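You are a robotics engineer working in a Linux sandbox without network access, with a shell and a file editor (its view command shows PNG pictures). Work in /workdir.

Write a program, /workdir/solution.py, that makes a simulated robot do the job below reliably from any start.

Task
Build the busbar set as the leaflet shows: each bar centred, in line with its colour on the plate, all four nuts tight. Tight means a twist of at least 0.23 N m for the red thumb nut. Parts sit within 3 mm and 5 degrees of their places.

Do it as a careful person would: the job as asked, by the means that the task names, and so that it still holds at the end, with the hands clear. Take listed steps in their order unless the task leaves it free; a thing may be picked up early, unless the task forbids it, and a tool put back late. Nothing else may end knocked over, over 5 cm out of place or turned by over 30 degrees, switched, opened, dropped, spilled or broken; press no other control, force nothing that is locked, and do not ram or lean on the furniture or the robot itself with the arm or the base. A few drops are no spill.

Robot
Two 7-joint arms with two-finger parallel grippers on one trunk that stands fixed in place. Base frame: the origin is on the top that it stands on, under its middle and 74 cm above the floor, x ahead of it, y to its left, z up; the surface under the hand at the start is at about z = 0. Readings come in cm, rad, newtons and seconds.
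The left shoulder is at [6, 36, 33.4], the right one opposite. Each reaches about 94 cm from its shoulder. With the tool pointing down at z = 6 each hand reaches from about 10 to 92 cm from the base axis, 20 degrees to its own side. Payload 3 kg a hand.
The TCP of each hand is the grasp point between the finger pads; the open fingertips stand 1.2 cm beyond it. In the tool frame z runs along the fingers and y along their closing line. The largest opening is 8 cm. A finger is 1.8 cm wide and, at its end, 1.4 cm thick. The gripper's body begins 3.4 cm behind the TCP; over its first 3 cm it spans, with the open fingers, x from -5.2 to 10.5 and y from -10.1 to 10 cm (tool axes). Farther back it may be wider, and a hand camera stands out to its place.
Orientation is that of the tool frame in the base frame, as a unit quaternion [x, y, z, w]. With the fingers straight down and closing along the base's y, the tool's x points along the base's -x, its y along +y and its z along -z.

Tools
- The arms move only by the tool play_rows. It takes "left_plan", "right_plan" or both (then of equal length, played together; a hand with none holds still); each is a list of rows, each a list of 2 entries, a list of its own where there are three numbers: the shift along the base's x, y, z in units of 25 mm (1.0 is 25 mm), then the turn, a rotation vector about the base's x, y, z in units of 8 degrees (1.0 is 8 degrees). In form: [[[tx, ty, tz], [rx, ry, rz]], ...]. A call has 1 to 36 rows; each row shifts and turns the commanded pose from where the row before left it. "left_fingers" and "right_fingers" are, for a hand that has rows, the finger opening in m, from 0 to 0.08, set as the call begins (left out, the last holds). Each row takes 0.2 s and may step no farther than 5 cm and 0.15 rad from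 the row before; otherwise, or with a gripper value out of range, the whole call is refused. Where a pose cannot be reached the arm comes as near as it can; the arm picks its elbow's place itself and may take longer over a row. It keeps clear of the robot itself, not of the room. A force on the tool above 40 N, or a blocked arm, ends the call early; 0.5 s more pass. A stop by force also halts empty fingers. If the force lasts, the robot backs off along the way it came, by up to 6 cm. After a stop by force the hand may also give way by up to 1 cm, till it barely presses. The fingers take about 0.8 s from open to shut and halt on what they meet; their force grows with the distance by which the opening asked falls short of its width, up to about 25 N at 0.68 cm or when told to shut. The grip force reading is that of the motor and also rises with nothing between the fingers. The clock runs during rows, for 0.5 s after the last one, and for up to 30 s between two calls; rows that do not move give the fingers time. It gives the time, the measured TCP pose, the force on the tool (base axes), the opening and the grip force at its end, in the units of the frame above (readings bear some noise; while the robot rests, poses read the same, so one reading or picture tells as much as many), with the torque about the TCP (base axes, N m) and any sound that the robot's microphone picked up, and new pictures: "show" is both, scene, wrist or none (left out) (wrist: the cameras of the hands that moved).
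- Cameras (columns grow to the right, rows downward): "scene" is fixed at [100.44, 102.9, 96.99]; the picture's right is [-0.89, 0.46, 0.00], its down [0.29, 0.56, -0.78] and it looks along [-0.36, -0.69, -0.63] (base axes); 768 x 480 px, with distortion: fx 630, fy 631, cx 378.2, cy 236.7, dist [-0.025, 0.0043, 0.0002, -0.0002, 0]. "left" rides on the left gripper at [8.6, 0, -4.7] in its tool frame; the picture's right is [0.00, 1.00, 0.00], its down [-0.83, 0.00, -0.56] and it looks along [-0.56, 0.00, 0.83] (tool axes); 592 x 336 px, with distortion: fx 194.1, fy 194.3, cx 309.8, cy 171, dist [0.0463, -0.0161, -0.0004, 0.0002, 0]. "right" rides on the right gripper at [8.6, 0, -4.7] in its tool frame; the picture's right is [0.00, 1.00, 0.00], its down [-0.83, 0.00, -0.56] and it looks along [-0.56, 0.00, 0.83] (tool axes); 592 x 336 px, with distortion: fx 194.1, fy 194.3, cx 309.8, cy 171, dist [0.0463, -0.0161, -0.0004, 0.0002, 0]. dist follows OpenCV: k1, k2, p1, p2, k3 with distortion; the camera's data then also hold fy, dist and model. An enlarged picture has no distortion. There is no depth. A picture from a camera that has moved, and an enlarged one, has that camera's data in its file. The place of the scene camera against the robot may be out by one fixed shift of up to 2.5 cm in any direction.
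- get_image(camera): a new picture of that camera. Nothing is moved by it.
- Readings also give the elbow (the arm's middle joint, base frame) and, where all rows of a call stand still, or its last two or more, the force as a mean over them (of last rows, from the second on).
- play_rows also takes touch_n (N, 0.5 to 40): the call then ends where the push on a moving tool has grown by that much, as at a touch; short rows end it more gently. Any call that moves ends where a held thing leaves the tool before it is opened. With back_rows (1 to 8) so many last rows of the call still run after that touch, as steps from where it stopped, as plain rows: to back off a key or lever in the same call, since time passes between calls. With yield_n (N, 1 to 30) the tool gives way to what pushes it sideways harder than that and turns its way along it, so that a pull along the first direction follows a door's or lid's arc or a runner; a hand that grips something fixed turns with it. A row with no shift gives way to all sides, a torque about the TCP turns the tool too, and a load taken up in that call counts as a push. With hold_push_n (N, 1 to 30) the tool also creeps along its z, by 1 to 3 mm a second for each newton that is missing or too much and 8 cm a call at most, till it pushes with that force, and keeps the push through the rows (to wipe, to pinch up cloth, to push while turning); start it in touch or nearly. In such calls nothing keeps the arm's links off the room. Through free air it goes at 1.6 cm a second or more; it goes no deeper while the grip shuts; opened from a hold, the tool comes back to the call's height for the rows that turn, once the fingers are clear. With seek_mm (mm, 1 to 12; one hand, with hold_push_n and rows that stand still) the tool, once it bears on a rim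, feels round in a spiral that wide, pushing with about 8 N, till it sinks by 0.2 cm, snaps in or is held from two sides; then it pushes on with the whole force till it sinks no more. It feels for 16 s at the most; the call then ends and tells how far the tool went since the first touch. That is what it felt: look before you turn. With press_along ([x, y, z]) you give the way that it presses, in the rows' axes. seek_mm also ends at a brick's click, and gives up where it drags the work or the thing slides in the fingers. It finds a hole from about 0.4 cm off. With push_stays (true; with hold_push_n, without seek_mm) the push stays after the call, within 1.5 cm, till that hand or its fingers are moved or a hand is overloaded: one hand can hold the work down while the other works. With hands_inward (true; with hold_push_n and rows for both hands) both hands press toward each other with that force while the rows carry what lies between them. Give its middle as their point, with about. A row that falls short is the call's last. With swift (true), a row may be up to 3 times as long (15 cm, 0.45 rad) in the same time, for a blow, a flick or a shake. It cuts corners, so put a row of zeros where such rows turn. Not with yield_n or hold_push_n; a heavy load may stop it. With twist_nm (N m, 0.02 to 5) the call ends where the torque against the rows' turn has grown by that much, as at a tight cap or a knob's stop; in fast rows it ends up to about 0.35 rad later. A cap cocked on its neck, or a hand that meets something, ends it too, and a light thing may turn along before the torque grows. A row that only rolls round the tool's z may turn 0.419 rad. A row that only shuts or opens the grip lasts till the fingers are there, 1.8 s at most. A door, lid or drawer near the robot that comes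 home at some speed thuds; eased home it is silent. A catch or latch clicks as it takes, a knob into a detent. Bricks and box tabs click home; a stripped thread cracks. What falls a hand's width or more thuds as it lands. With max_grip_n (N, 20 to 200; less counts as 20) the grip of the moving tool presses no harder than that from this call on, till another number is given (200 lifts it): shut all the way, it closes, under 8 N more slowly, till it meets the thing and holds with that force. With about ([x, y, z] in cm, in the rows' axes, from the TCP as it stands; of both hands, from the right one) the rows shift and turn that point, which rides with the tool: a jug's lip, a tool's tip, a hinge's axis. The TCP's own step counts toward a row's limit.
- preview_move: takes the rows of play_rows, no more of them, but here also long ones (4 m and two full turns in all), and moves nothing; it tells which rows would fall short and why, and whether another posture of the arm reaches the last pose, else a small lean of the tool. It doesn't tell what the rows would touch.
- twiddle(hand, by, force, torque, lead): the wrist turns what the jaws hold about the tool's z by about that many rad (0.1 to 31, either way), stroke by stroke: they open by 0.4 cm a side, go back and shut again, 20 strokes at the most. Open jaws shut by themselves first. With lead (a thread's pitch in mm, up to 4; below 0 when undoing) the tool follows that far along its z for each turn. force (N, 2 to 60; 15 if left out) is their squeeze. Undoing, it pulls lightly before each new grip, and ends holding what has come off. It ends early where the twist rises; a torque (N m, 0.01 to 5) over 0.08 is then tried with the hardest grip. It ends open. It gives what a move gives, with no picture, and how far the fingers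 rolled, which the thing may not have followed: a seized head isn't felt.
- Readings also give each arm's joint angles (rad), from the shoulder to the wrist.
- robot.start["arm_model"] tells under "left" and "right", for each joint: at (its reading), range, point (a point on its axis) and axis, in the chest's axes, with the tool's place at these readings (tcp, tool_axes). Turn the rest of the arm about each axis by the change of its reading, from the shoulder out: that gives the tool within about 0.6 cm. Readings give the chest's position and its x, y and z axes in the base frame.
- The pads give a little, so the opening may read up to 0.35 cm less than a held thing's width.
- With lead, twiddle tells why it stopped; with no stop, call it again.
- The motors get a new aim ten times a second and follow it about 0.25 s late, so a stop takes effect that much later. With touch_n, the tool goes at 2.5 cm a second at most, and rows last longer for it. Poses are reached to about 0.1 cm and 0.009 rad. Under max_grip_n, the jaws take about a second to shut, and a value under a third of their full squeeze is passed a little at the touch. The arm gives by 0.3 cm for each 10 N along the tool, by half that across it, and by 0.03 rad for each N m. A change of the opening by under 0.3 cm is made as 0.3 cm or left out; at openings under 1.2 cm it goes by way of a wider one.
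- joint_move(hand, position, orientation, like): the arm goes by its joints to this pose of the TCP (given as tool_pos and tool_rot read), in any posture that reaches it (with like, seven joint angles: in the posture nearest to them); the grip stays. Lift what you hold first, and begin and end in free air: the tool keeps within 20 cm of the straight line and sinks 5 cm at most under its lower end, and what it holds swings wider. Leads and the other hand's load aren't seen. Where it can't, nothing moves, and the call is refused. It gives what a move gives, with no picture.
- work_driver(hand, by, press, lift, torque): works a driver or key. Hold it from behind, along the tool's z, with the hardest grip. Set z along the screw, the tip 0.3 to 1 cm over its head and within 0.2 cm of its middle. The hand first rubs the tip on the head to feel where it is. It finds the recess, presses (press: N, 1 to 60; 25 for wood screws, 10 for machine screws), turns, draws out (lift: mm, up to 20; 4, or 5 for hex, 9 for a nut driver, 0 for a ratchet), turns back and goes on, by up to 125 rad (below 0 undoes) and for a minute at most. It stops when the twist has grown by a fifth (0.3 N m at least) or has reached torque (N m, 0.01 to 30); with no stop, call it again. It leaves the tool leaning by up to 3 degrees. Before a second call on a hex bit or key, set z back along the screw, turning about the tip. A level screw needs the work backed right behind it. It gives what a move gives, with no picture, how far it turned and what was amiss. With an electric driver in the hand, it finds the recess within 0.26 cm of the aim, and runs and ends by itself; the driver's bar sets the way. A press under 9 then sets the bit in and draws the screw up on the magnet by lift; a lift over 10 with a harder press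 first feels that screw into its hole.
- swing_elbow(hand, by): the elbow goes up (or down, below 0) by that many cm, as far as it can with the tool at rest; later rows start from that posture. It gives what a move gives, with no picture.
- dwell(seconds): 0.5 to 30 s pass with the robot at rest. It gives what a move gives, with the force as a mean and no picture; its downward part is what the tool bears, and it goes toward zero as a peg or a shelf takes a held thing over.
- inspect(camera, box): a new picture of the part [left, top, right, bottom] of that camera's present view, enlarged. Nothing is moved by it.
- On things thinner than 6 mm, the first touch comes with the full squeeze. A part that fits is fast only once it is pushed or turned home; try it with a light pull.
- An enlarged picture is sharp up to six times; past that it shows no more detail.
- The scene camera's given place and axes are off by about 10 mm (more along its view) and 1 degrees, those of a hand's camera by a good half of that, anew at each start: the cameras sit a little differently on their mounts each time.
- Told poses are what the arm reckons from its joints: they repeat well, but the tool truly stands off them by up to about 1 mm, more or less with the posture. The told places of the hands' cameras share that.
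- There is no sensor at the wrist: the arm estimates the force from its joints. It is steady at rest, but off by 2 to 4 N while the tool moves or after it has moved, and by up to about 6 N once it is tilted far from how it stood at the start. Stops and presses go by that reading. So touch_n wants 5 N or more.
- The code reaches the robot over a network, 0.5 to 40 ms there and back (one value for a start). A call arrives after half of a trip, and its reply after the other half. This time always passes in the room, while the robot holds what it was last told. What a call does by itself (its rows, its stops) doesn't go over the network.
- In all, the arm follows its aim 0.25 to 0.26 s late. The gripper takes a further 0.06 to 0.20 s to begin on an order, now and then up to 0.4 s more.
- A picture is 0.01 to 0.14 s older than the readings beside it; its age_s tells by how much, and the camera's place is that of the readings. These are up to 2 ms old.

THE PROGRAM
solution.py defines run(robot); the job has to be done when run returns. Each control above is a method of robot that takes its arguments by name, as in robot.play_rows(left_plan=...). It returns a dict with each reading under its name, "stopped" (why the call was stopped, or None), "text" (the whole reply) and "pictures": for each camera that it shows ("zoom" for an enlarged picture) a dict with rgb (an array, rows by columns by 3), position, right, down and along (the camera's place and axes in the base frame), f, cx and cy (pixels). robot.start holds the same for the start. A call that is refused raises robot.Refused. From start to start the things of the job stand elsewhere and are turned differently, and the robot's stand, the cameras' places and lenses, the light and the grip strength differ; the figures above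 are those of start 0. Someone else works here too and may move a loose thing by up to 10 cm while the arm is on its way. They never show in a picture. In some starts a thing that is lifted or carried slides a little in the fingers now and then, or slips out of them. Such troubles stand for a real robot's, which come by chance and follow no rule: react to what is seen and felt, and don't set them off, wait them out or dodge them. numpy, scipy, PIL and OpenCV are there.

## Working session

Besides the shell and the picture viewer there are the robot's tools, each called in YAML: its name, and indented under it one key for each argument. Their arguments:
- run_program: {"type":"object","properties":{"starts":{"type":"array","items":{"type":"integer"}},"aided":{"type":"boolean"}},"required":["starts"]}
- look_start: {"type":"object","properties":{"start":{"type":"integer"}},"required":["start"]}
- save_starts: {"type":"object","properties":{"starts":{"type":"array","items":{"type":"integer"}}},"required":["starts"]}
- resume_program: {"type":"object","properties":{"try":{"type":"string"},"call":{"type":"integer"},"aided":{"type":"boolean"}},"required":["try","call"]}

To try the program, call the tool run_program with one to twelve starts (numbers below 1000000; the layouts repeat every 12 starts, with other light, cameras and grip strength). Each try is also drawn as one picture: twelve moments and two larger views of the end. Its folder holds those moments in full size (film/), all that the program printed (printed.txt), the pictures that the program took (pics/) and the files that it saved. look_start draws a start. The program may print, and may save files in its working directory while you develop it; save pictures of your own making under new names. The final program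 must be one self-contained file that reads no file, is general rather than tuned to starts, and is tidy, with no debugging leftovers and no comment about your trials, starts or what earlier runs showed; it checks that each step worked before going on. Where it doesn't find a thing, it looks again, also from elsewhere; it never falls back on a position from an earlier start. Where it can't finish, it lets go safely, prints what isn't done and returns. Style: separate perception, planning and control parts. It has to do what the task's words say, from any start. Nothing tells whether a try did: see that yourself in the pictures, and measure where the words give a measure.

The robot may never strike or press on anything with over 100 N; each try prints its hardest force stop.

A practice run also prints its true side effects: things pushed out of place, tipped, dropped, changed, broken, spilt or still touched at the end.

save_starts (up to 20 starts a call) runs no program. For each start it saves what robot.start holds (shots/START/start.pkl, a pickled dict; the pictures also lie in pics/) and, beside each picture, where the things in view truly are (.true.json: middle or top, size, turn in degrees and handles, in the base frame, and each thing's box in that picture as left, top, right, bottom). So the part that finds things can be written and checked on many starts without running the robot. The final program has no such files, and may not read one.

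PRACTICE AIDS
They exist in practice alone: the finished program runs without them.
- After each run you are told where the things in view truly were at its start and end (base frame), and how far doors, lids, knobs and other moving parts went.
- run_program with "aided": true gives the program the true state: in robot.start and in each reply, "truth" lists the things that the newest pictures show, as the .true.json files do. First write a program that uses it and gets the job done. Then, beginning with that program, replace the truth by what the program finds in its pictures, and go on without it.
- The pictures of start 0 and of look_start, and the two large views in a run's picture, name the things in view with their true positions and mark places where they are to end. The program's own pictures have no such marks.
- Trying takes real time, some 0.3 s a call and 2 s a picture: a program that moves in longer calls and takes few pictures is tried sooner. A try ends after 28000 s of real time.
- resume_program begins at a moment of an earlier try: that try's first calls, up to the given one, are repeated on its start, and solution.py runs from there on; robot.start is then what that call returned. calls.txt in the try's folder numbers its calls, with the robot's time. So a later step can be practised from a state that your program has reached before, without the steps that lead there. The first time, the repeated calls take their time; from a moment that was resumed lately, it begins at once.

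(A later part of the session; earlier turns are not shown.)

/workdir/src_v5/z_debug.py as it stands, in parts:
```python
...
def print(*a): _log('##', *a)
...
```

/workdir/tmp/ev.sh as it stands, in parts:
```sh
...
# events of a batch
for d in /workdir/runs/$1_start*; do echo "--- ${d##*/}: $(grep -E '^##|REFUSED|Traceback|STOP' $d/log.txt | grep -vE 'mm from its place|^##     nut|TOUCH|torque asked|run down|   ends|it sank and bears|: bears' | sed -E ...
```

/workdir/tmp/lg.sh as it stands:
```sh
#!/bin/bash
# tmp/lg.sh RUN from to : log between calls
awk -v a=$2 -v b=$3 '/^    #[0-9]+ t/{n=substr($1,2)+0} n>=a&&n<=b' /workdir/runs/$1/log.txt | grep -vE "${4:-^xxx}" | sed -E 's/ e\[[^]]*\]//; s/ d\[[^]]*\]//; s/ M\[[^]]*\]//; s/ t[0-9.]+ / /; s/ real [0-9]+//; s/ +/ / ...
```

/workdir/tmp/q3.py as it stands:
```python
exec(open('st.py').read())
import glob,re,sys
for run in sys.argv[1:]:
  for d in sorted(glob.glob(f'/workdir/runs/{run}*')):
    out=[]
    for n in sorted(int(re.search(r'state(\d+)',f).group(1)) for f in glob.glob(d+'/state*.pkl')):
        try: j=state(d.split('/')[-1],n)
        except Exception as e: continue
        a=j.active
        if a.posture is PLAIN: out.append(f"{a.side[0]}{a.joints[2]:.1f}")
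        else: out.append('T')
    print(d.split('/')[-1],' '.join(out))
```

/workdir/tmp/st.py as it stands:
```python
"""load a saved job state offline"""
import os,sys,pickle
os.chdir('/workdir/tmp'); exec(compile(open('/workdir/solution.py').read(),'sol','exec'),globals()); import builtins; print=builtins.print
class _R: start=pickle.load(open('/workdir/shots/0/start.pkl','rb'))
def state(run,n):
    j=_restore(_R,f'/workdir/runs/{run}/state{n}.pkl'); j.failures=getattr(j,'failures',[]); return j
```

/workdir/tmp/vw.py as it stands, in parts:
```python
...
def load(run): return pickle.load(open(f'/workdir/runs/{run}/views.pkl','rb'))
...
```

View /workdir/runs/047_start53/film.png

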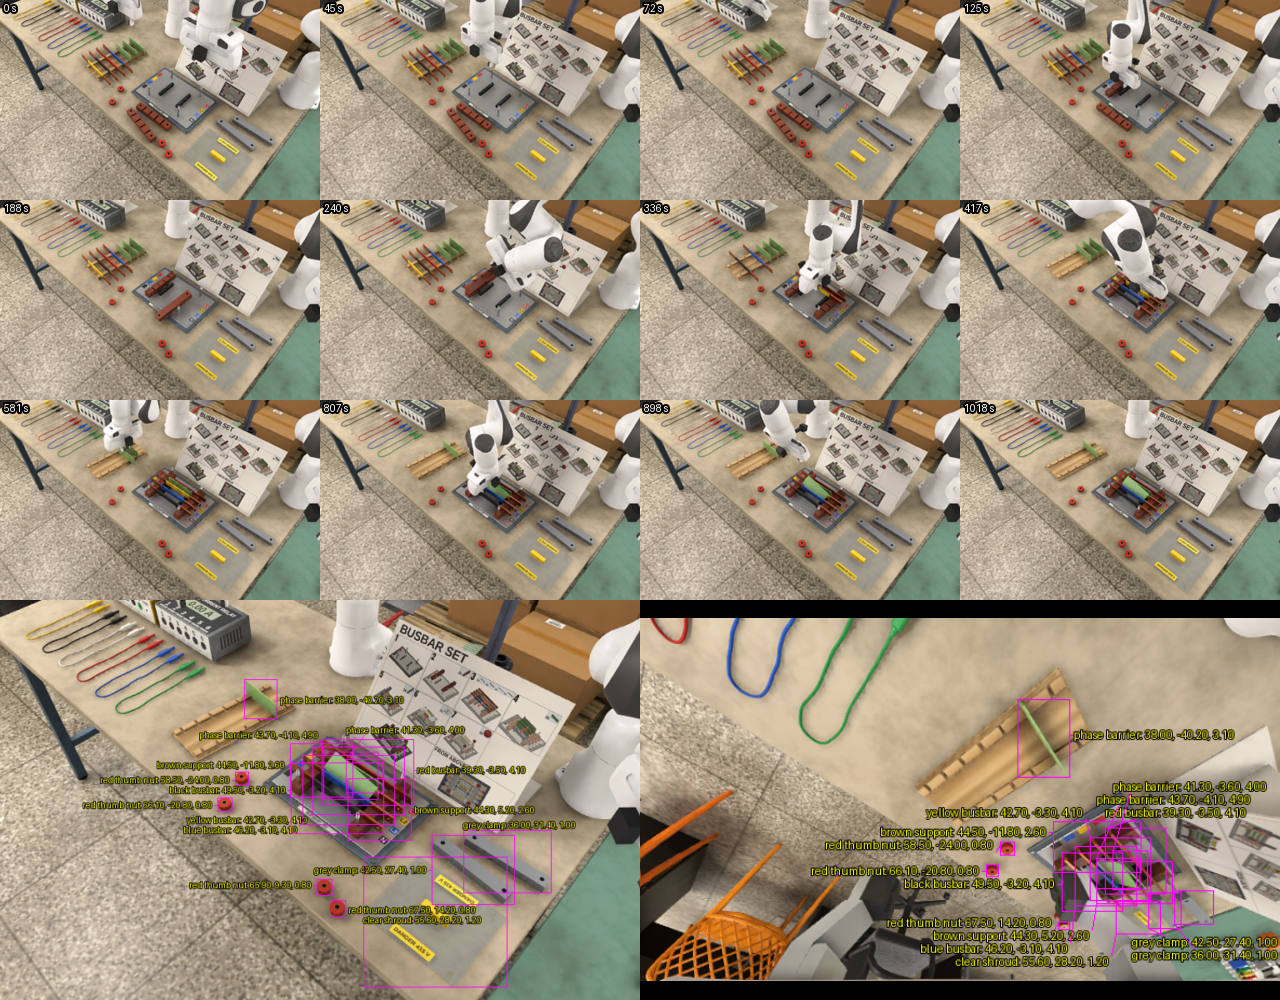

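```bash
cd /workdir/tmp && sed -i "s/^import glob,re,sys/import glob,re,sys\nArm.take=lambda s,r: True/" q3.py && python3 q3.py 047 046 042
```

```text
047_start45 r-0.0 r0.4 r0.8 r0.4 r0.8 r0.8 r0.5 r0.5 r0.3 r0.3 l-0.6 r0.3 l0.5 l0.8 l-0.5 l-0.6 l-1.0 l-0.8 l-0.8 l0.3 r0.3 r0.2 r0.1 r-0.0
047_start46 r-0.0 r0.3 r0.7 r0.7 r0.6 r0.3 r0.2 r0.3 r0.4 r0.4 l0.4 l0.4 l0.1 r0.7 r0.8 r1.0 l0.3 l0.1 l0.8 r0.6 r0.3 r-0.7
047_start47 r0.1 l0.3 l0.6 l0.2 r0.4 r0.3 r0.1 r0.0 r0.1 r-0.1 l0.6 l1.2 l1.1 r0.3 r0.4 l0.6 r-0.1 l0.5 l0.4 l0.3 l0.4 l0.5 l0.5 l0.3 r0.7 r-0.5 r-0.5
047_start48 r0.2 l0.6 l0.2 r0.4 r0.4 r0.3 r0.3 r0.2 r0.0 r-0.1 l0.4 l0.5 l0.5 l0.5 r-0.0 r0.5 r-0.7 r-0.4 r-0.1
047_start49 r0.0 r0.3 r0.8 r0.7 r0.7 r0.4 r0.3 r0.2 r0.2 l0.2 r0.2 r0.2 l-0.9 l-0.8 l-1.1 l-0.9 l0.3 r0.4 r0.2 l0.7 l0.6 l0.4
047_start50 r0.0 r0.3 r0.8 r0.6 r0.3 r0.2 r0.3 r-0.1 r0.4 r0.3 r0.2 l0.5 l0.2 l0.6 l0.2 l0.4 l0.8 r0.5 l0.8 r-0.3 l0.5
047_start53 r0.1 r0.4 l0.5 r-1.2 r-1.3 r-0.9 r-2.0 r-1.6 r-1.6 r-1.4 r-1.4 r0.4 r0.3 r0.4 r0.6 r0.7 r0.9 r1.0 r1.1 r1.1 l0.3
046_start30 r0.1 l0.6 r0.7 r0.5 r0.4 r0.1 r-0.1 r0.3 r-0.1 r-0.1 l0.5 l0.2 l0.3 l0.8 r0.2 r0.0 l0.8
046_start38 r0.0 r0.3 r0.7 r0.5 r0.2 r0.2 r0.3 r-0.1 r0.2 r0.4 r-0.1 r0.2 l0.4 l0.1 r0.6 r0.8 l0.7 r0.2 r-0.0
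046_start39 r0.2 r0.5 l0.3 l0.2 r0.3 r0.2 r0.2 r-0.1 l0.6 l0.5 r0.0 r-0.3 r0.2 r0.7 r1.2 l0.3 l0.4 l0.5 l0.7 r-0.2 r-0.4
046_start40 r0.1 r0.4 l0.4 r0.8 r0.6 r0.5 r0.5 r0.4 r0.3 r0.3 r0.1 r-0.2 l0.5 l0.5 l0.5 l0.5 l0.6 l0.8 r0.4 r0.2 l0.7 r0.2 l0.8
046_start41 r0.1 r0.6 r0.4 l0.5 l0.3 r0.4 r0.4 r0.2 r0.0 r0.2 r0.4 r0.3 r0.1 r0.3 r0.4 r0.4 r0.6 r0.7 l0.6 r0.7 r0.9
046_start42 r0.2 r0.5 l0.2 l0.6 r0.4 r0.3 l0.7 r0.3 r0.2 r0.1 r0.4 r0.3 r-0.1 l0.5 l0.3 l0.2 l0.3 l0.2 l0.8 r0.2 r-0.7
046_start43 r0.0 r0.3 r0.8 r0.6 r0.7 r0.8 r0.7 r0.7 r0.5 r0.4 r0.3 r0.3 r0.3 r0.2 r0.2 l0.3 l-0.1 r0.6 l-0.2 l0.8 r0.2 r0.2 l0.8
046_start44 r0.0 r0.3 l0.5 r0.2 r0.2 r0.2 r0.3 r0.1 r0.0 r0.1 r0.1 r-0.4 r-0.5 r-0.5 l0.2 l0.2 l0.3 l-0.1 l-0.1 l-0.1 l0.0 l0.2 l0.8 r0.2
042_start25 r0.0 r0.3 r0.8 r0.7 r0.6 r0.3 r0.2 r0.4 r0.3 r-0.0 l0.2 l-0.1 l-0.0 l0.3 r0.3 r-0.7 l0.0
042_start27 r0.2 l0.2 r0.7 r0.4 r0.3 r0.0 r-0.2 r-0.4 r-0.9 r0.3 l0.4 l0.0 l0.2 l0.3 r-0.6 r-0.4 l0.0
042_start28 r0.1 r0.5 r0.9 r0.7 r0.6 r0.4 r0.3 r0.3 r0.2 r-0.2 l0.3 l0.4 l0.6 l0.3 r0.1 r-0.2 l-0.0
042_start30 r0.1 l0.6 r0.7 r0.5 r0.4 r0.1 r-0.1 r-0.4 r-0.1 r0.3 l0.5 r-0.2 r-0.2 r-0.2 r-0.3 r-0.3 r-0.3 r-0.4 r-0.4 r-0.4 r-0.5
042_start32 r0.0 r0.4 r0.4 r0.8 r0.7 r0.7 r0.4 r0.3 r0.2 r0.0 r-0.3 l0.2 l0.0 l0.1 l0.3 r0.2 r-0.3 l0.0
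042_start33 r-0.0 r0.3 r0.7 r0.7 r0.6 r0.4 r0.2 r0.4 r0.3 r0.3 l0.5 l0.6 l0.3 l0.4 l0.3 r0.3 r-0.6 l-0.0
042_start36 r0.2 l0.6 l0.2 r0.4 r0.4 r0.3 r0.2 r0.0 r-0.2 r-0.3 l0.3 l0.5 l0.5 l0.3 r-0.3 r-0.5 l0.1
042_start37 r0.0 r0.3 r0.7 r0.6 r0.5 r0.3 r0.1 r0.4 r0.3 r-0.0 l0.2 l-0.1 l-0.0 l0.8 r0.2 r-0.3 l0.3
```

```bash
cd /workdir && cat runs/0[34]*/log.txt | grep TRUTH | sed -E 's/ +TRUTH //; s/ \(.*//' | sort | uniq -c | sort -rn | head -30; cat runs/047_start53/printed.txt | tail -5 | cut -c1-600; grep -E "#23[4-9] " runs/047_start53/log.txt | cut -c150-520
```

```text
   5824 red thumb nut
   1349 phase barrier
    721 brown support
    675 grey clamp
    398 yellow busbar
    358 blue busbar
    332 black busbar
    330 red busbar
    278 clear shroud
      1 surge base
      1 busbar leaflet
      1 bar rest
pped: too many mishaps in one step. Not done: barrier 2, barrier 3, right clamp, left clamp, shroud, nut 1, nut 2, nut 3, nut 4, tightening the nuts.
 real 1600
3.49, -68.0, 39.59]  ['the right forearm leant on something, up to 11 N']
1, -67.31, 38.49] STOP stopped in row 4 : the arm was blocked ['the right forearm leant on something, up to 53 N', 'hardest press of base, trunk or arm so far: 43 N', 'stops so far: 1']
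89, -65.89, 46.51]  ['heard: thud, thud', 'hardest press of base, trunk or arm so far: 43 N', 'stops so far: 1']
3, -63.59, 47.51]  ['hardest press of base, trunk or arm so far: 43 N', 'stops so far: 1']
```

```bash
cd /workdir && grep -E "view .* right" runs/047_start53/log.txt | head -8;  grep -E "view .* right" runs/042_start25/log.txt | head -8; cat tmp/vw.py | head -30
```

```text
    view 8 right f185 noise 0.9 calibrate
    view 9 right f185 noise 1.0 calibrate
    view 10 right f185 noise 1.0 calibrate
    view 11 right f185 noise 0.9 calibrate
    view 12 right f185 noise 1.4 look_over
    view 13 right f185 noise 1.5 look_over
    view 14 right f185 noise 1.0 look_over
    view 15 right f185 noise 1.6 follow
    view 8 right f185 noise 1.1 calibrate
    view 9 right f185 noise 1.1 calibrate
    view 10 right f185 noise 1.2 calibrate
    view 11 right f185 noise 0.9 calibrate
    view 12 right f185 noise 1.5 look_over
    view 13 right f185 noise 1.6 look_over
    view 14 right f185 noise 1.2 look_over
    view 15 right f185 noise 1.6 follow
"""dev helpers: load views.pkl of a run, rebuild View objects, draw overlays"""
import sys,pickle,cv2,numpy as np,glob,os
sys.path.insert(0,'/workdir')
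src=''.join(open(f'/workdir/src/{f}.py').read() for f in ['a_geometry','b_perception','c_control','d_planning'] if os.path.exists(f'/workdir/src/{f}.py'))
DEBUG=lambda *a:None
exec(compile(src,'lib','exec'),globals())
np.set_printoptions(precision=2,suppress=True,linewidth=200)
def load(run): return pickle.load(open(f'/workdir/runs/{run}/views.pkl','rb'))
def rgb(d): return cv2.imdecode(d['jpg'],1)
def view(d,mount=None):
    p=dict(d); p['rgb']=rgb(d); v=View(p,d['mount'] if mount is None else mount,d['balance'])
    if 'tool' in d: v.blockers=placed_boxes(finger_boxes(d['opening']),d['tool'],0.1)
    return v
def P(p): return f"({p[0,3]:.2f},{p[1,3]:.2f},{p[2,3]:.2f}|" + ",".join(f"{a:.2f}" for a in Rotation.from_matrix(p[:3,:3]).as_euler('ZYX',degrees=True)) + ")"
def F(f): return f"{P(f.pose)} q{f.quality:.2f} c{f.colour:.2f} s{f.seen:.2f} e{f.error[:3]}"
SH={s.name:s for s in [JIG,SUPPORT,CLAMP,BARRIER,SHROUD,NUT,*BARS.values()]}
def draw(d,fits=None,scale=1,label=''):
    v=view(d); im=cv2.resize(rgb(d),None,fx=scale,fy=scale,interpolation=cv2.INTER_CUBIC)
    for f in (d['fits'] if fits is None else fits):
        s=SH.get(f['shape'])
        if s is None: continue
        pts=v.edges_of(s,f['pose'],[Box(*b) for b in f.get('blockers',[])])[0]
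        col=(0,255,0) if f.get('q',1)>.7 else (255,255,0) if f.get('q',1)>.5 else (255,0,255)
        for u in (v.project(carry(f['pose'],pts))[0]+.5)*scale-.5: cv2.circle(im,tuple(int(x*8) for x in u),6,col,-1,cv2.LINE_AA,3)
    cv2.putText(im,label,(4,16),0,.55,(255,255,255),2); cv2.putText(im,label,(4,16),0,.55,(0,0,0),1)
    return im
def sheet(ims,cols,out,w=None):
    if w: ims=[cv2.resize(i,(w,round(i.shape[0]*w/i.shape[1])),interpolation=cv2.INTER_AREA) for i in ims]
    H=max(i.shape[0] for i in ims); W=max(i.shape[1] for i in ims)
    S=np.zeros((H*((len(ims)+cols-1)//cols),W*cols,3),np.uint8)
```

```bash
cd /workdir && python3 - <<'E'
import pickle,cv2,numpy as np
from scipy.spatial.transform import Rotation
out=[]
for run in ['047_start53','042_start25']:
    V=pickle.load(open(f'runs/{run}/views.pkl','rb'))
    sc=[]
    for n,d in enumerate(V[:74] if run[2]=='7' else V):
        if d['f']>190: continue
        pts=np.array([[0,-70,20],[0,-70,0],[10,-70,30],[10,-60,0]])-np.array(d['position'])
        loc=pts@np.array([d['right'],d['down'],d['along']]).T
        uv=loc[:,:2]/loc[:,2:]*d['f']+[d['cx'],d['cy']]
        ok=(loc[:,2]>0)&(uv[:,0]>0)&(uv[:,0]<592)&(uv[:,1]>0)&(uv[:,1]<336)
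        sc.append((ok.sum(),n))
    sc.sort(reverse=True); print(run,sc[:5])
    out.append(np.hstack([cv2.resize(cv2.imdecode(V[n]['jpg'],1)[:,:,::-1],(592,336)) for _,n in sc[:2]]))
cv2.imwrite('tmp/m.png',np.vstack(out))
E
```

```text
047_start53 [(np.int64(2), 5), (np.int64(2), 4), (np.int64(2), 3), (np.int64(0), 73), (np.int64(0), 70)]
042_start25 [(np.int64(2), 88), (np.int64(2), 87), (np.int64(2), 69), (np.int64(2), 61), (np.int64(2), 5)]
```

View /workdir/tmp/m.png

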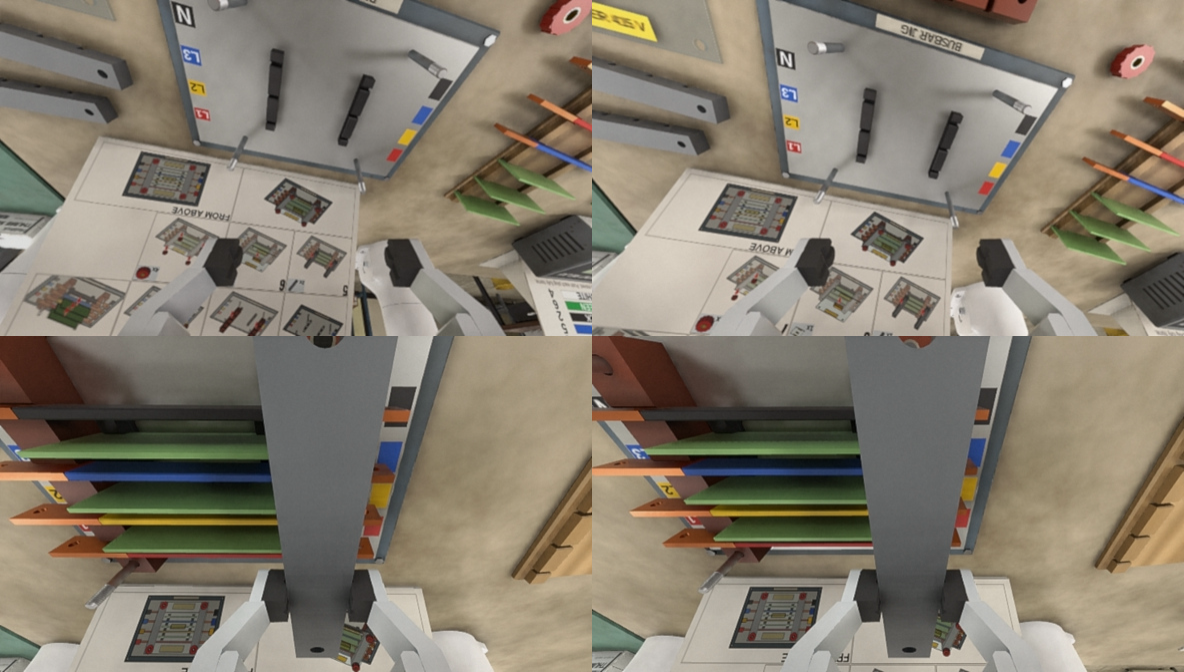

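```bash
cd /workdir && tmp/lg.sh 047_start53 322 372 'view|hold |thumb nut|support|clamp|shroud|busbar|make_room|approach' | cut -c1-170 | head -56; grep -E "=====" runs/047_start53/log.txt | tail -9 | cut -c1-150
```

```text
 #323 r (45.58,5.45,18.92|0.00,20.28,0.00) w8.00 F[ 1. 1. -1.] ['hardest press of base, trunk or arm so far: 43 N', 'stops so far: 1']
 #325 r (51.47,2.51,19.06|90.19,20.12,0.12) w8.00 F[ 2.1 1.6 -1.5] ['hardest press of base, trunk or arm so far: 43 N', 'stops so far: 1']
 fallen (41.93,-3.86,6.20|84.87,5.20,128.27) q0.79 c1.00 s0.95
 fallen (42.05,-2.97,-0.46|85.71,8.99,-15.61) q0.66 c1.00 s0.38
 #327 r (44.72,-13.24,18.96|-0.02,19.58,-0.12) w8.00 F[ 3.1 1.2 -2. ] ['hardest press of base, trunk or arm so far: 43 N', 'stops so far: 1']
 #329 r (44.71,4.90,18.96|0.24,20.04,0.04) w8.00 F[ 0.1 0.8 -3.3] ['hardest press of base, trunk or arm so far: 43 N', 'stops so far: 1']
 #331 r (50.63,1.82,19.07|89.59,20.11,0.01) w8.00 F[0.7 0.5 0. ] ['hardest press of base, trunk or arm so far: 43 N', 'stops so far: 1']
 fallen (41.95,-3.82,6.24|84.99,5.17,128.91) q0.84 c1.00 s0.96
===== fill call 332 barrier 2 right (45.42,-4.38,3.43|84.99,5.17,-51.09) hold[-3. -1.1 2.25] open6.93 room0.21
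 #333 r (44.66,-6.91,15.95|85.11,5.43,14.18) w6.90 F[ 2.2 -0.1 -1.1] ['hardest press of base, trunk or arm so far: 43 N', 'stops so far: 1']
 #334 r (44.63,-6.96,7.89|85.25,5.10,14.52) w6.90 F[ 2.7 -0.6 2.6] ['hardest press of base, trunk or arm so far: 43 N', 'stops so far: 1']
 fit barrier (45.40,-4.46,3.48|84.95,5.34,-51.11) q0.98 c0.94 s0.95
 > take call 335 right (45.40,-4.46,3.48|84.95,5.34,-51.11) hold[-3. -1.1 2.25] open6.93 room0.21
 #336 r (44.64,-6.97,7.89|84.68,5.10,14.59) w6.90 F[2.8 0.4 2.6] ['hardest press of base, trunk or arm so far: 43 N', 'stops so far: 1']
 #337 r (43.95,-7.17,5.50|84.59,5.10,14.41) w6.88 F[ 3.1 -0.9 0.6] ['hardest press of base, trunk or arm so far: 43 N', 'stops so far: 1']
 TRUTH phase barrier (43.6, -4.1, 4.8) 84.0 52
 TRUTH phase barrier (41.3, -3.5, 4.0) -89.0 6
 #338 r (44.03,-7.12,5.56|85.80,5.01,14.06) w5.52 F[4.2 1.9 3.4] ['hardest press of base, trunk or arm so far: 43 N', 'stops so far: 1']
 TRUTH phase barrier (41.3, -3.5, 4.0) -89.0 5
 #339 r (44.02,-7.11,5.63|86.42,5.06,13.10) w6.96 F[ 2.1 1.3 -0.5] ['hardest press of base, trunk or arm so far: 43 N', 'stops so far: 1']
 #340 r (44.61,-6.96,8.36|84.93,5.14,14.51) w6.96 F[-0.2 -0.4 -1.3] ['hardest press of base, trunk or arm so far: 43 N', 'stops so far: 1']
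## barrier 2: the fingers missed the barrier; trying again
 > recover call 340 
 > search_round call 340 
 #341 r (45.64,-16.01,19.02|-0.30,19.92,0.30) w7.95 F[ 3.6 0. -2.6] ['hardest press of base, trunk or arm so far: 43 N', 'stops so far: 1']
 #343 r (45.61,2.09,18.96|0.24,20.15,0.04) w7.95 F[ 0. -0.2 -1.2] ['hardest press of base, trunk or arm so far: 43 N', 'stops so far: 1']
 #345 r (51.60,-1.07,19.02|89.87,19.95,-0.27) w7.95 F[2.5 0.6 0.1] ['hardest press of base, trunk or arm so far: 43 N', 'stops so far: 1']
 fallen (41.79,-3.80,6.16|84.03,5.09,127.55) q0.84 c1.00 s0.96
 fallen (41.96,-2.77,-2.15|90.13,-0.28,-0.17) q0.77 c1.00 s0.56
 fallen (41.30,-3.27,4.81|84.79,4.18,123.52) q0.67 c0.98 s0.69
 #347 r (44.56,-13.01,18.94|-0.16,19.92,0.44) w7.95 F[ 2.7 1.8 -2. ] ['hardest press of base, trunk or arm so far: 43 N', 'stops so far: 1']
 #349 r (44.50,4.87,18.99|0.34,20.39,-0.06) w7.95 F[ 1.8 -1.2 -0.8] ['hardest press of base, trunk or arm so far: 43 N', 'stops so far: 1']
 #351 r (50.63,1.91,19.01|89.99,19.78,-0.08) w7.95 F[ 2. 1.6 -0.1] ['hardest press of base, trunk or arm so far: 43 N', 'stops so far: 1']
 fallen (41.82,-3.75,6.23|84.29,5.23,128.47) q0.86 c1.00 s0.97
===== fill call 352 barrier 2 right (45.30,-4.36,3.44|84.29,5.23,-51.53) hold[-3. -1.1 2.25] open7.29 room0.17
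 #353 r (44.46,-7.00,16.01|84.42,5.11,14.24) w7.26 F[1.1 0.5 0.3] ['hardest press of base, trunk or arm so far: 43 N', 'stops so far: 1']
 #354 r (44.46,-6.83,7.83|83.91,5.52,14.53) w7.26 F[ 1.5 1.6 -0.4] ['hardest press of base, trunk or arm so far: 43 N', 'stops so far: 1']
 fit barrier (45.25,-4.44,3.48|84.26,5.38,-51.52) q0.98 c0.95 s0.97
 > take call 355 right (45.25,-4.44,3.48|84.26,5.38,-51.52) hold[-3. -1.1 2.25] open7.29 room0.17
 #356 r (44.45,-6.98,7.85|84.40,5.46,14.56) w7.26 F[2.2 2.4 0.7] ['hardest press of base, trunk or arm so far: 43 N', 'stops so far: 1']
 #357 r (43.81,-7.11,5.69|84.40,5.54,14.47) w7.25 F[ 0.9 -2.5 1.2] STOP stopped in row 14 : TOUCH ['hardest press of base, trunk or arm so far: 43 N', 'stops so far: 1']
 TRUTH phase barrier (43.6, -4.1, 4.8) 84.0 51
 #358 r (44.07,-7.07,5.85|85.55,5.26,13.30) w5.38 F[ 5.6 -3.4 -0.6] ['hardest press of base, trunk or arm so far: 43 N', 'stops so far: 1']
 TRUTH phase barrier (43.6, -4.1, 4.8) 85.0 51
 #359 r (44.08,-7.04,5.89|85.37,5.19,13.21) w7.30 F[ 0. -0.9 -3.1] ['hardest press of base, trunk or arm so far: 43 N', 'stops so far: 1']
 #360 r (44.56,-6.88,8.62|84.55,5.29,14.73) w7.30 F[ 2.6 1.1 -2.6] ['hardest press of base, trunk or arm so far: 43 N', 'stops so far: 1']
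## barrier 2: the fingers missed the barrier; trying again
 > recover call 360 
 > search_round call 360 
 #361 r (45.50,-15.90,19.03|-0.16,20.28,-0.26) w7.98 F[ 1.2 0.7 -2.8] ['hardest press of base, trunk or arm so far: 43 N', 'stops so far: 1']
 #363 r (45.56,2.21,18.93|-0.14,20.04,-0.14) w7.98 F[3. 0.3 0.4] ['hardest press of base, trunk or arm so far: 43 N', 'stops so far: 1']
 #365 r (51.55,-0.95,19.03|89.93,19.95,0.07) w7.98 F[1.6 1.9 0.1] ['hardest press of base, trunk or arm so far: 43 N', 'stops so far: 1']
 fallen (41.82,-3.81,6.19|84.44,5.27,127.78) q0.80 c1.00 s0.96
 #367 r (44.56,-13.12,18.96|0.22,19.81,-0.08) w7.98 F[ 2.6 0.7 -2.9] ['hardest press of base, trunk or arm so far: 43 N', 'stops so far: 1']
 #369 r (44.58,4.98,19.03|-0.24,20.15,-0.04) w7.98 F[ 3.2 1.3 -0.4] ['hardest press of base, trunk or arm so far: 43 N', 'stops so far: 1']
 #371 r (50.51,1.89,18.95|89.92,20.19,-0.02) w7.98 F[1. 0.6 0.1] ['hardest press of base, trunk or arm so far: 43 N', 'stops so far: 1']
===== fill call 332 real 985 barrier 2 right (45.42,-4.38,3.43|84.99,5.17,-51.09) hold[-3.   -1.1   2.25] open6.93 room0.21
===== fill call 352 real 1054 barrier 2 right (45.30,-4.36,3.44|84.29,5.23,-51.53) hold[-3.   -1.1   2.25] open7.29 room0.17
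===== fill call 372 real 1122 barrier 2 right (45.33,-4.37,3.43|84.60,5.28,-51.60) hold[-3.   -1.1   2.25] open7.28 room0.18
===== fill call 392 real 1191 barrier 2 right (45.32,-4.37,3.43|84.65,5.35,-51.48) hold[-3.   -1.1   2.25] open7.29 room0.18
===== fill call 412 real 1260 barrier 2 right (45.32,-4.35,3.41|84.65,5.27,-51.53) hold[-3.   -1.1   2.25] open7.29 room0.15
===== fill call 432 real 1326 barrier 2 right (45.34,-4.37,3.41|84.76,5.35,-51.36) hold[-3.   -1.1   2.25] open7.31 room0.17
===== fill call 452 real 1389 barrier 2 right (45.33,-4.38,3.41|84.70,5.36,-51.42) hold[-3.   -1.1   2.25] open7.30 room0.16
===== fill call 472 real 1458 barrier 2 left (45.32,-4.38,3.41|-95.40,-5.35,51.59) hold[-3.    1.1   2.25] open7.28 room-0.45
===== fill call 492 real 1519 barrier 2 right (45.33,-4.32,3.41|84.66,5.18,-51.62) hold[-4.5  -1.1   2.25] open7.28 room-0.52
```

```bash
cd /workdir && n=$(grep -n "EMULATED any nut 4" runs/047_start48/log.txt | cut -d: -f1); tail -n +$((n-6)) runs/047_start48/log.txt | grep -vE "TRUTH (phase|brown|grey|clear|.* busbar)" | sed -E 's/ e\[[^]]*\]//; s/ d\[[^]]*\]//; s/ M\[[^]]*\]//; s/ t[0-9.]+ / /' | cut -c1-130 | head -34; sed -n '/^def locate_fallen/,/^def true_roll/p' src/b_perception.py; grep -n "^def \|^class " src/b_perception.py
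```

```text
        TRUTH red thumb nut (34.5, 10.2, 10.9) 76.0 1
    #482 l (34.54,10.06,11.57|-80.35,0.10,-0.24) w2.92 F[2.  0.5 2.1]   
        TRUTH red thumb nut (34.5, 10.2, 8.2) 76.0 0
    #483 l (34.51,10.05,11.55|-80.35,-0.18,0.15) w3.54 F[2.1 0.  2.5]   
    #484 l (34.51,10.05,11.55|-80.35,-0.18,0.15) w3.54 F[ 2.  -0.1  2.7]   
    #485 l (34.51,10.05,11.55|-80.35,-0.18,0.15) w0.00 F[2.  0.1 2.7]   
## EMULATED any nut 4
  > insert call 485 real 1884 nut 4
## nut 4: the nut has slipped out of the fingers; trying again
  > recover call 485 real 1884 
  > search_round call 485 real 1884  
    #486 l (43.97,19.08,19.09|-0.04,20.17,-0.24) w7.99 F[ 1.4 -0.1  2.5]   
    view 161 left f185 noise 1.0 look_round
    #488 l (44.02,0.96,18.94|-0.10,19.70,0.10) w7.99 F[1.2 1.  2.1]   
    view 162 left f185 noise 1.0 look_round
    #490 l (43.99,4.12,19.01|-90.03,20.20,-0.17) w7.99 F[ 1.3 -0.1  3. ]   
    view 163 left f185 noise 1.2 look_round
      fallen (36.85,15.87,0.73|97.01,-0.02,-89.98) q0.79 c1.00 s0.78
      fallen (34.22,9.05,7.17|-164.91,-33.83,72.40) q0.37 c1.00 s0.99
      fallen (39.01,-7.61,6.40|-6.45,30.42,63.04) q0.56 c0.25 s0.58
    #492 l (44.00,24.80,18.97|0.22,19.70,-0.08) w7.99 F[ 0.6 -0.6  2.3]   
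    view 164 left f843 noise 0.7 look_round
    #494 l (44.05,6.78,19.01|0.14,20.15,0.14) w7.99 F[ 1.9 -0.1  2.5]   
    view 165 left f843 noise 0.7 look_round
    #496 l (44.03,9.75,18.99|-90.44,19.95,-0.16) w7.99 F[1.5 0.2 1.3]   
    view 166 left f763 noise 0.7 look_round
      fallen (34.78,15.77,1.03|93.82,-0.01,90.01) q0.42 c0.67 s0.94
      fallen (33.68,11.72,1.56|104.03,-59.19,-5.70) q0.26 c0.48 s0.09
      fallen (34.37,10.32,7.15|135.69,-7.23,0.87) q0.95 c1.00 s0.02
    #498 l (60.00,10.01,20.93|0.41,22.15,0.31) w7.99 F[0.7 0.8 1.5]   
    view 167 left f185 noise 1.2 look_over
    #500 l (43.99,31.06,21.02|0.07,21.68,-0.22) w7.99 F[ 1.7 -0.8  3. ]   
    view 168 left f185 noise 0.9 look_over
    #502 l (44.99,47.94,30.06|-45.18,0.04,0.11) w7.99 F[ 0.5 -0.9  2.3]   
def locate_fallen(views, shape, middle, radius, blockers, taken):
    """Fits, best first, of the parts of this shape within the radius, however they lie.

    taken: the poses of such parts that are known and to be left out.
    """
    centre, guesses = shape.middle, []
    for view, (roll, level) in itertools.product(views, ((0, 1), (90 * (shape is not SHROUD), 2), (0, 6))):
        for p in coloured_places(view, shape, raised(shape.rolled(roll), level), middle, radius, 6):
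            ray = (p @ centre)[:3, 3] - view.eye
            line = np.array([frame(view.eye + ray * (height - view.eye[2]) / ray[2], (pose(yaw=yaw) @ p)[:3, :3])
                             for height in np.arange(0.3, 9, 0.5)
                             for yaw in (range(0, 180, 20) if shape is NUT else (0,))])
            guesses.append(line[pose_scores(views, shape, line @ inverse(centre), 3).argmax()])
    chance = np.random.default_rng(0)
    for count, tries, scale, blur in [(54, 80, 1.0, 3)] * 3 + [(16, 100, 0.5, 2)] * 4 + [(10, 100, 0.2, 1)] * 4:
        doubt = scale * spread((0.3 + shape.size[0] / 25, 0.4, 0.4), (22, *[60 / shape.size[0]] * 2))
        ranked = []
        for p in guesses[:count]:
            steps = chance.normal(size=(tries, 6)) * doubt * (chance.random((tries, 6)) < 0.6)
            moves = np.tile(np.eye(4), (tries + 1, 1, 1))
            moves[1:, :3, 3], moves[1:, :3, :3] = steps[:, :3], Rotation.from_rotvec(steps[:, 3:]).as_matrix()
            scores = pose_scores(views, shape, p @ moves @ inverse(centre), blur)
            ranked.append((scores.max(), p @ moves[scores.argmax()]))
        guesses = []
        for _, p in sorted(ranked, key=lambda entry: -entry[0]):
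            if sum(gap(p, other)[0] < 1 for other in guesses) < 3 \
                    and all(gap(p, known @ centre)[0] > 0.8 + 0.4 * shape.size[1] for known in taken):
                guesses.append(p)
    fits = distinct(shape, [fit_any_way(views, shape, p @ inverse(centre), blockers) for p in guesses])
    return sorted(fits, reverse=True, key=lambda fit: merit(fit) + 0.2 * fit.seen
                  - 0.2 * (clearance(placed_boxes(shape.solids, fit.pose), blockers) < -0.25))


def fit_any_way(views, shape, p, blockers):
    """Fits a part near the pose p: as one that lies level if that does as well, else as one that leans."""
    up = np.abs(p[2, :3]).argmax()
    turn = np.cross(p[:3, up] * np.sign(p[2, up]), Z)
    level = frame((p @ shape.middle)[:3, 3], Rotation.from_rotvec(turn).as_matrix() @ p[:3, :3]) @ inverse(shape.middle)
    starts = [(p, spread([0.5] * 3, [8] * 3), 0.0)]
    if np.linalg.norm(turn) < 0.35:
        starts += [(raised(level, dz), spread([0.5] * 3, [0.2] * 3) + level_twist(level, 0, 8), 0.03)
                   for dz in (-0.25, 0, 0.25)]
    fits = []
    for start, doubt, favour in starts:
        fit = refine(views, shape, start, doubt, blockers)
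        roll = true_roll(views, shape, fit.pose, blockers)
        if roll:
            fit = refine(views, shape, fit.pose @ shape.rolled(roll), spread([0.3] * 3, [0.5] * 3), blockers)
        fits.append((fit.quality + favour, fit))
    return max(fits, key=lambda entry: entry[0])[1]


def slot_contrast(view, shape, p, blockers):
    """How much a picture shows of a beam's slots where the pose p has them."""
    slots = np.reshape(shape.slots, (-1, 6))
    points = carry(p, slots[:, :3])
    pixels = view.project(points + np.multiply.outer((-0.7, 0, 0.7), p[:3, 0])[:, None])[0]
    facing = (unit(view.eye - points) * (slots[:, 3:] @ p[:3, :3].T)).sum(1)
    seen = (facing > 0.2) & view.contains(pixels[1]) & ~hidden(points, view.eye, view.blockers + list(blockers))
    before, inside, after = view.sample(pixels).mean(-1)
    contrast = np.minimum(abs(inside - before), abs(inside - after)) - abs(before - after) - view.noise
    return np.tanh(contrast / (5 * view.noise))[seen].sum()


def boss_contrast(view, shape, p, blockers):
    """How much a picture shows of a nut's boss where the pose p has it."""
    points, normals, _, _ = view.edges_of(BOSS, p, blockers)
    if len(points) == 0:
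        return 0.0
    across = view.project(carry(p, points))[0][:, None] + np.arange(-4, 5)[:, None] * normals[:, None]
    slope = np.linalg.norm(np.diff(view.sample(across), axis=1), axis=2)
    return (np.tanh((slope.max(1) - np.median(slope, 1)) / (3 * view.noise)) - 0.65).sum()


def true_roll(views, shape, p, blockers):
13:def ramp(value, zero, one):
17:class View:
134:def search(view, shape, p, span, step, blockers=(), about=(0, 0, 0)):
167:def refine(views, shape, p, doubt, blockers=(), prior=None, reaches=(3.5, 2.5, 2.0, 2.0)):
204:def coloured_places(view, shape, rest, middle, radius, count):
237:def level_twist(p, shift, turn):
244:def fit_lying(view, shape, p, span, blockers=()):
251:def fit_seated(view, shape, seat, blockers):
260:def end_shift(view, shape, seat, side):
270:def fit_slotted(view, ends, shape, seat, blockers):
279:def fit_held(view, shape, tool, hold):
295:def merit(fit):
299:def locate(view, shape, rest, middle, radius, blockers=(), count=6):
306:def pose_scores(views, shape, poses, blur):
331:def locate_fallen(views, shape, middle, radius, blockers, taken):
364:def fit_any_way(views, shape, p, blockers):
383:def slot_contrast(view, shape, p, blockers):
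395:def boss_contrast(view, shape, p, blockers):
405:def true_roll(views, shape, p, blockers):
413:def distinct(shape, fits):
423:def body_box(shape, p, margin=0.0):
427:def corners(shape, p, margin):
432:def find_jig(view, middle):
442:def find_leaflet(view, jig):
449:def plate_balance(view, jig):
458:def lane_colours(view, jig):
466:def rib_angle(view, nut):
475:def solve_mount(sightings, jig):
```

```bash
cd /workdir && tmp/lg.sh 047_start47 245 300 'view|TRUTH|make_room|approach|fallen' | sed -E "s/'hardest.*//; s/out of reach, approached as.*/OOR/" | cut -c1-175 | head -64
```

```text
 #245 r (41.02,-36.30,7.46|97.13,-0.09,0.08) w1.65 F[ 0.3 -0.4 0.7] 
 #246 r (40.95,-36.30,5.46|97.13,-0.09,0.08) w1.65 F[ 0.8 -0.9 1.3] 
 #247 r (40.95,-36.30,5.46|97.13,-0.09,0.08) w0.21 F[ 0.7 -0.7 1.6] 
 #248 r (40.95,-36.32,7.92|97.13,-0.09,0.08) w0.21 F[ 0.6 -0.5 -0.8] 
 #249 r (45.04,-11.07,14.69|94.46,0.00,0.00) w0.21 F[-0.4 -0.5 -0.7] 
 #250 r (46.56,-1.29,14.70|93.40,0.16,0.17) w0.80 F[ 0.3 -1.5 0.4] 
 #251 r (46.65,-1.31,14.70|93.40,0.16,0.17) w0.80 F[ 0. -1.3 0.8] 
 #252 r (46.62,-1.29,14.69|93.40,0.16,0.17) w0.00 F[ 0. -0.8 0.4] 
## EMULATED any barrier 2
 > insert call 252 barrier 2
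## barrier 2: the barrier has slipped out of the fingers; trying again
 > recover call 252 
 > search_round call 252 
 #253 r (44.97,-48.04,29.99|45.18,-0.06,-0.15) w0.00 F[ 1.2 0.6 -0.2] 
 #254 r (44.98,-48.05,29.99|45.18,0.04,-0.11) w0.00 F[0.2 0.9 0.4] 
 #255 l (47.58,7.63,19.04|-0.02,19.92,-0.12) w7.98 F[-0.8 1.5 -0.7] 
 #257 l (47.62,-10.20,18.96|-0.02,19.92,-0.12) w7.98 F[-0.1 1.2 0.2] 
 #259 l (53.59,-7.29,19.01|-89.86,20.20,-0.14) w7.98 F[-1.9 -1.4 1.2] 
 #261 l (44.05,-1.69,19.01|0.06,19.70,0.36) w7.98 F[ 0.8 -0.8 0.8] 
 #263 l (43.77,-19.32,18.98|-0.24,20.04,-0.04) w7.98 F[-1.5 -0.2 -0.1] 
 #265 l (48.35,-15.96,19.03|-90.05,20.28,-0.26) w7.98 F[-1.9 -1.2 -0.1] 
===== fill call 266 barrier 2 right (40.01,-10.49,4.34|87.07,-3.59,63.24) hold[-3. 1.1 2.25] open5.80 room0.30
 #267 l (45.00,48.08,29.99|-45.13,-0.11,0.04) w7.98 F[-0.2 -0.8 0.7] 
 #268 l (45.01,48.07,30.00|-45.13,-0.11,0.04) w7.98 F[-0.7 -0.7 0.2] 
 #269 r (40.44,-13.73,15.96|87.17,-3.51,-26.92) w5.77 F[ 0.4 -0.7 0.6] 
 #270 r (40.47,-13.77,7.95|87.14,-3.76,-26.50) w5.77 F[ 0.5 -1.4 1.3] 
 fit barrier (39.99,-10.52,4.35|87.15,-3.55,63.02) q1.00 c0.99 s0.84
 > take call 271 right (39.99,-10.52,4.35|87.15,-3.55,63.02) hold[-3. 1.1 2.25] open5.80 room0.30
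 #272 r (40.47,-13.79,7.95|87.17,-3.51,-26.92) w5.77 F[ 0.2 -1.3 1.2] 
 #273 r (41.64,-13.66,5.65|87.17,-3.51,-26.92) w5.77 F[0. 0. 1.] 
 #274 r (41.64,-13.66,5.65|87.17,-3.51,-26.92) w4.38 F[-0.2 0.2 1.1] 
 #275 r (41.62,-13.71,8.09|87.17,-3.51,-26.92) w4.38 F[ 0.5 0.7 -0.4] 
 > hand_over call 275
## barrier 2: the hand was held up on its way with the barrier; trying again
 > recover call 276 
 > put_down call 276
 #279 r (56.68,-2.65,6.55|125.22,-0.86,-23.21) w4.38 F[ 0.4 -0.9 4.8] 
 #280 r (56.71,-2.57,5.61|124.72,-1.01,-23.05) w4.38 F[ 0.4 -0.1 0.2] STOP stopped in row 6 : TOUCH 
 #281 r (56.69,-2.67,5.80|125.06,-0.63,-22.95) w5.84 F[1.4 1.1 4.2] 
 #282 r (56.66,-2.65,9.61|125.16,-0.61,-23.21) w5.88 F[ 0.1 -0.5 0.3] 
 > search_round call 282 
 #284 l (57.64,6.33,19.00|0.00,20.17,0.00) w7.98 F[-0.1 0.6 0.1] 
 #291 l (45.38,8.16,18.94|-0.16,20.04,-0.26) w7.98 F[ 0.4 -0.7 -0.5] ['stops so far: 1, the hardest at 55 N']
 #294 l (45.50,-9.03,18.83|-0.44,19.45,-4.61) w7.98 F[-5.1 35.2 -0.6] ['stops so far: 1, the hardest at 55 N']
 #298 l (57.58,8.90,19.07|0.35,20.75,1.93) w7.98 F[-0.9 -0.4 0.3] ['stops so far: 1, the hardest at 55 N']
```

```bash
cd /workdir && grep -E "^    #(27[5-9]|28[0-9]|29[0-9]|30[0-9]) " runs/047_start47/log.txt | sed -E 's/ M\[[^]]*\]//; s/ t[0-9.]+ / /; s/ +/ /g; s/approached as near as possible//' | cut -c1-260 | head -24
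```

```text
 #275 r (41.62,-13.71,8.09|87.17,-3.51,-26.92) w4.38 F[ 0.5 0.7 -0.4] 
 #276 r (52.84,-4.41,20.87|151.07,-0.66,-39.43) w4.38 F[-1.4 0.1 0. ] ['right hand out of reach, approached as far as the arm can: row 12 (row 12: joint 3, 6 at its end (1 is at the shoulder); short by 0.4 cm and 0.035 rad)']
 #277 r (56.64,-2.64,17.26|125.68,-0.56,-23.32) w4.38 F[-1.6 -0.1 -0.7] ['right hand out of reach, approached as far as the arm can: row 5 (row 5: joint 3, 6 at its end (1 is at the shoulder); short by 0.5 cm and 0.035 rad)']
 #278 r (56.63,-2.66,17.11|125.06,-0.63,-23.20) w4.38 F[-0.2 -1.1 0.4] ['right hand out of reach, approached as far as the arm can: row 1 (row 1: joint 3, 6 at its end (1 is at the shoulder); short by 0.4 cm and 0.035 rad)']
 #279 r (56.68,-2.65,6.55|125.22,-0.86,-23.21) w4.38 F[ 0.4 -0.9 4.8] 
 #280 r (56.71,-2.57,5.61|124.72,-1.01,-23.05) w4.38 F[ 0.4 -0.1 0.2] STOP stopped in row 6 : TOUCH 
 #281 r (56.69,-2.67,5.80|125.06,-0.63,-22.95) w5.84 F[1.4 1.1 4.2] 
 #282 r (56.66,-2.65,9.61|125.16,-0.61,-23.21) w5.88 F[ 0.1 -0.5 0.3] 
 #283 r (54.06,-12.37,18.78|108.27,-0.76,-18.91) w5.88 F[0.2 0.2 0.6] ['right hand out of reach, approached as far as the arm can: row 7 (row 7: joint 5, 6 at its end (1 is at the shoulder); short by 2.8 cm and 0.087 rad)']
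 #284 l (57.64,6.33,19.00|0.00,20.17,0.00) w7.98 F[-0.1 0.6 0.1] 
 #286 r (53.52,-14.19,19.20|105.13,-0.93,-18.43) w5.88 F[ 0.1 -0.8 0.7] ['right hand out of reach, approached as far as the arm can: row 2 (row 2: joint 5, 6 at its end (1 is at the shoulder); short by 3.8 cm and 0.122 rad)']
 #287 l (56.54,-3.77,18.81|1.34,20.69,-4.76) w7.98 F[-2.7 -3.3 -0.7] [-0.28 1.08 1.24 1.56 -0.68 1.38 1.06] EL[36.19, 36.61, 45.91] STOP stopped in row 5 : the force on the tool passed its limit at 55 N (the readings are from after the stop) (hand on the other
 #288 r (52.83,-20.12,20.37|93.91,-3.58,-17.46) w5.88 F[1. 0.3 0.4] ['right hand out of reach, approached as far as the arm can: row 2 (row 2: joint 5, 6 at its end (1 is at the shoulder); short by 1.1 cm and 0.035 rad)', 'stops so far: 1, the hardest at 55 N'
 #289 l (58.96,-4.40,18.98|-76.79,19.49,1.62) w7.98 F[-1.4 -1.5 -0.6] [-0.03 1.07 1.19 1.37 -1.07 1.67 -0.17] EL[35.5, 29.21, 45.69] ['left hand out of reach, approached as far as the arm can: row 12 (row 12: the arm would meet the other arm; short by 0.2 cm a
 #290 r (52.54,-20.98,20.62|92.37,-3.17,-17.24) w5.88 F[0.7 0.1 0.4] ['right hand out of reach, approached as far as the arm can: row 1 (row 1: joint 5, 6 at its end (1 is at the shoulder); short by 1.0 cm and 0.035 rad)', 'stops so far: 1, the hardest at 55 N
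 #291 l (45.38,8.16,18.94|-0.16,20.04,-0.26) w7.98 F[ 0.4 -0.7 -0.5] ['stops so far: 1, the hardest at 55 N']
 #293 r (52.23,-21.93,20.76|90.82,-3.24,-17.19) w5.88 F[0.6 0.4 0.2] ['right hand out of reach, approached as far as the arm can: row 1 (row 1: joint 5, 6 at its end (1 is at the shoulder); short by 0.9 cm and 0.035 rad)', 'stops so far: 1, the hardest at 55 N
 #294 l (45.50,-9.03,18.83|-0.44,19.45,-4.61) w7.98 F[-5.1 35.2 -0.6] ['stops so far: 1, the hardest at 55 N']
 #295 r (52.20,-23.60,21.17|90.37,-6.25,-17.20) w5.88 F[ 6.4 -26.1 0.6] ['right hand out of reach, approached as far as the arm can: row 1 (row 1: joint 5, 6 at its end (1 is at the shoulder); short by 0.9 cm and 0.035 rad)', 'stops so far: 1, the hardest at 5
 #296 l (47.05,-9.23,19.05|-27.76,19.60,-0.34) w7.98 F[-2.7 5.7 0.8] [-0.1 1.03 1.25 1.61 -0.75 1.51 0.8 ] EL[34.99, 31.1, 47.5] ['left hand out of reach, approached as far as the arm can: row 5 (row 5: the arm would meet the other arm; short by 0.4 cm and 0.1
 #297 r (51.61,-23.60,21.46|88.18,-3.72,-17.20) w5.88 F[ 0.9 0. -1.9] ['right hand out of reach, approached as far as the arm can: row 1 (row 1: joint 5, 6 at its end (1 is at the shoulder); short by 0.9 cm and 0.035 rad)', 'stops so far: 1, the hardest at 55 
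 #298 l (57.58,8.90,19.07|0.35,20.75,1.93) w7.98 F[-0.9 -0.4 0.3] ['stops so far: 1, the hardest at 55 N']
 #300 r (51.32,-24.51,21.98|86.59,-3.97,-17.46) w5.88 F[ 0.6 -0.2 0. ] ['right hand out of reach, approached as far as the arm can: row 1 (row 1: joint 5, 6 at its end (1 is at the shoulder); short by 0.9 cm and 0.035 rad)', 'stops so far: 1, the hardest at 55
 #301 l (56.34,-8.20,19.01|-0.10,19.92,0.10) w7.98 F[1.1 0.7 0.9] [-0.07 1.08 1.15 1.36 -0.68 1.48 1.05] EL[35.9, 30.51, 45.32] ['stops so far: 1, the hardest at 55 N']
```

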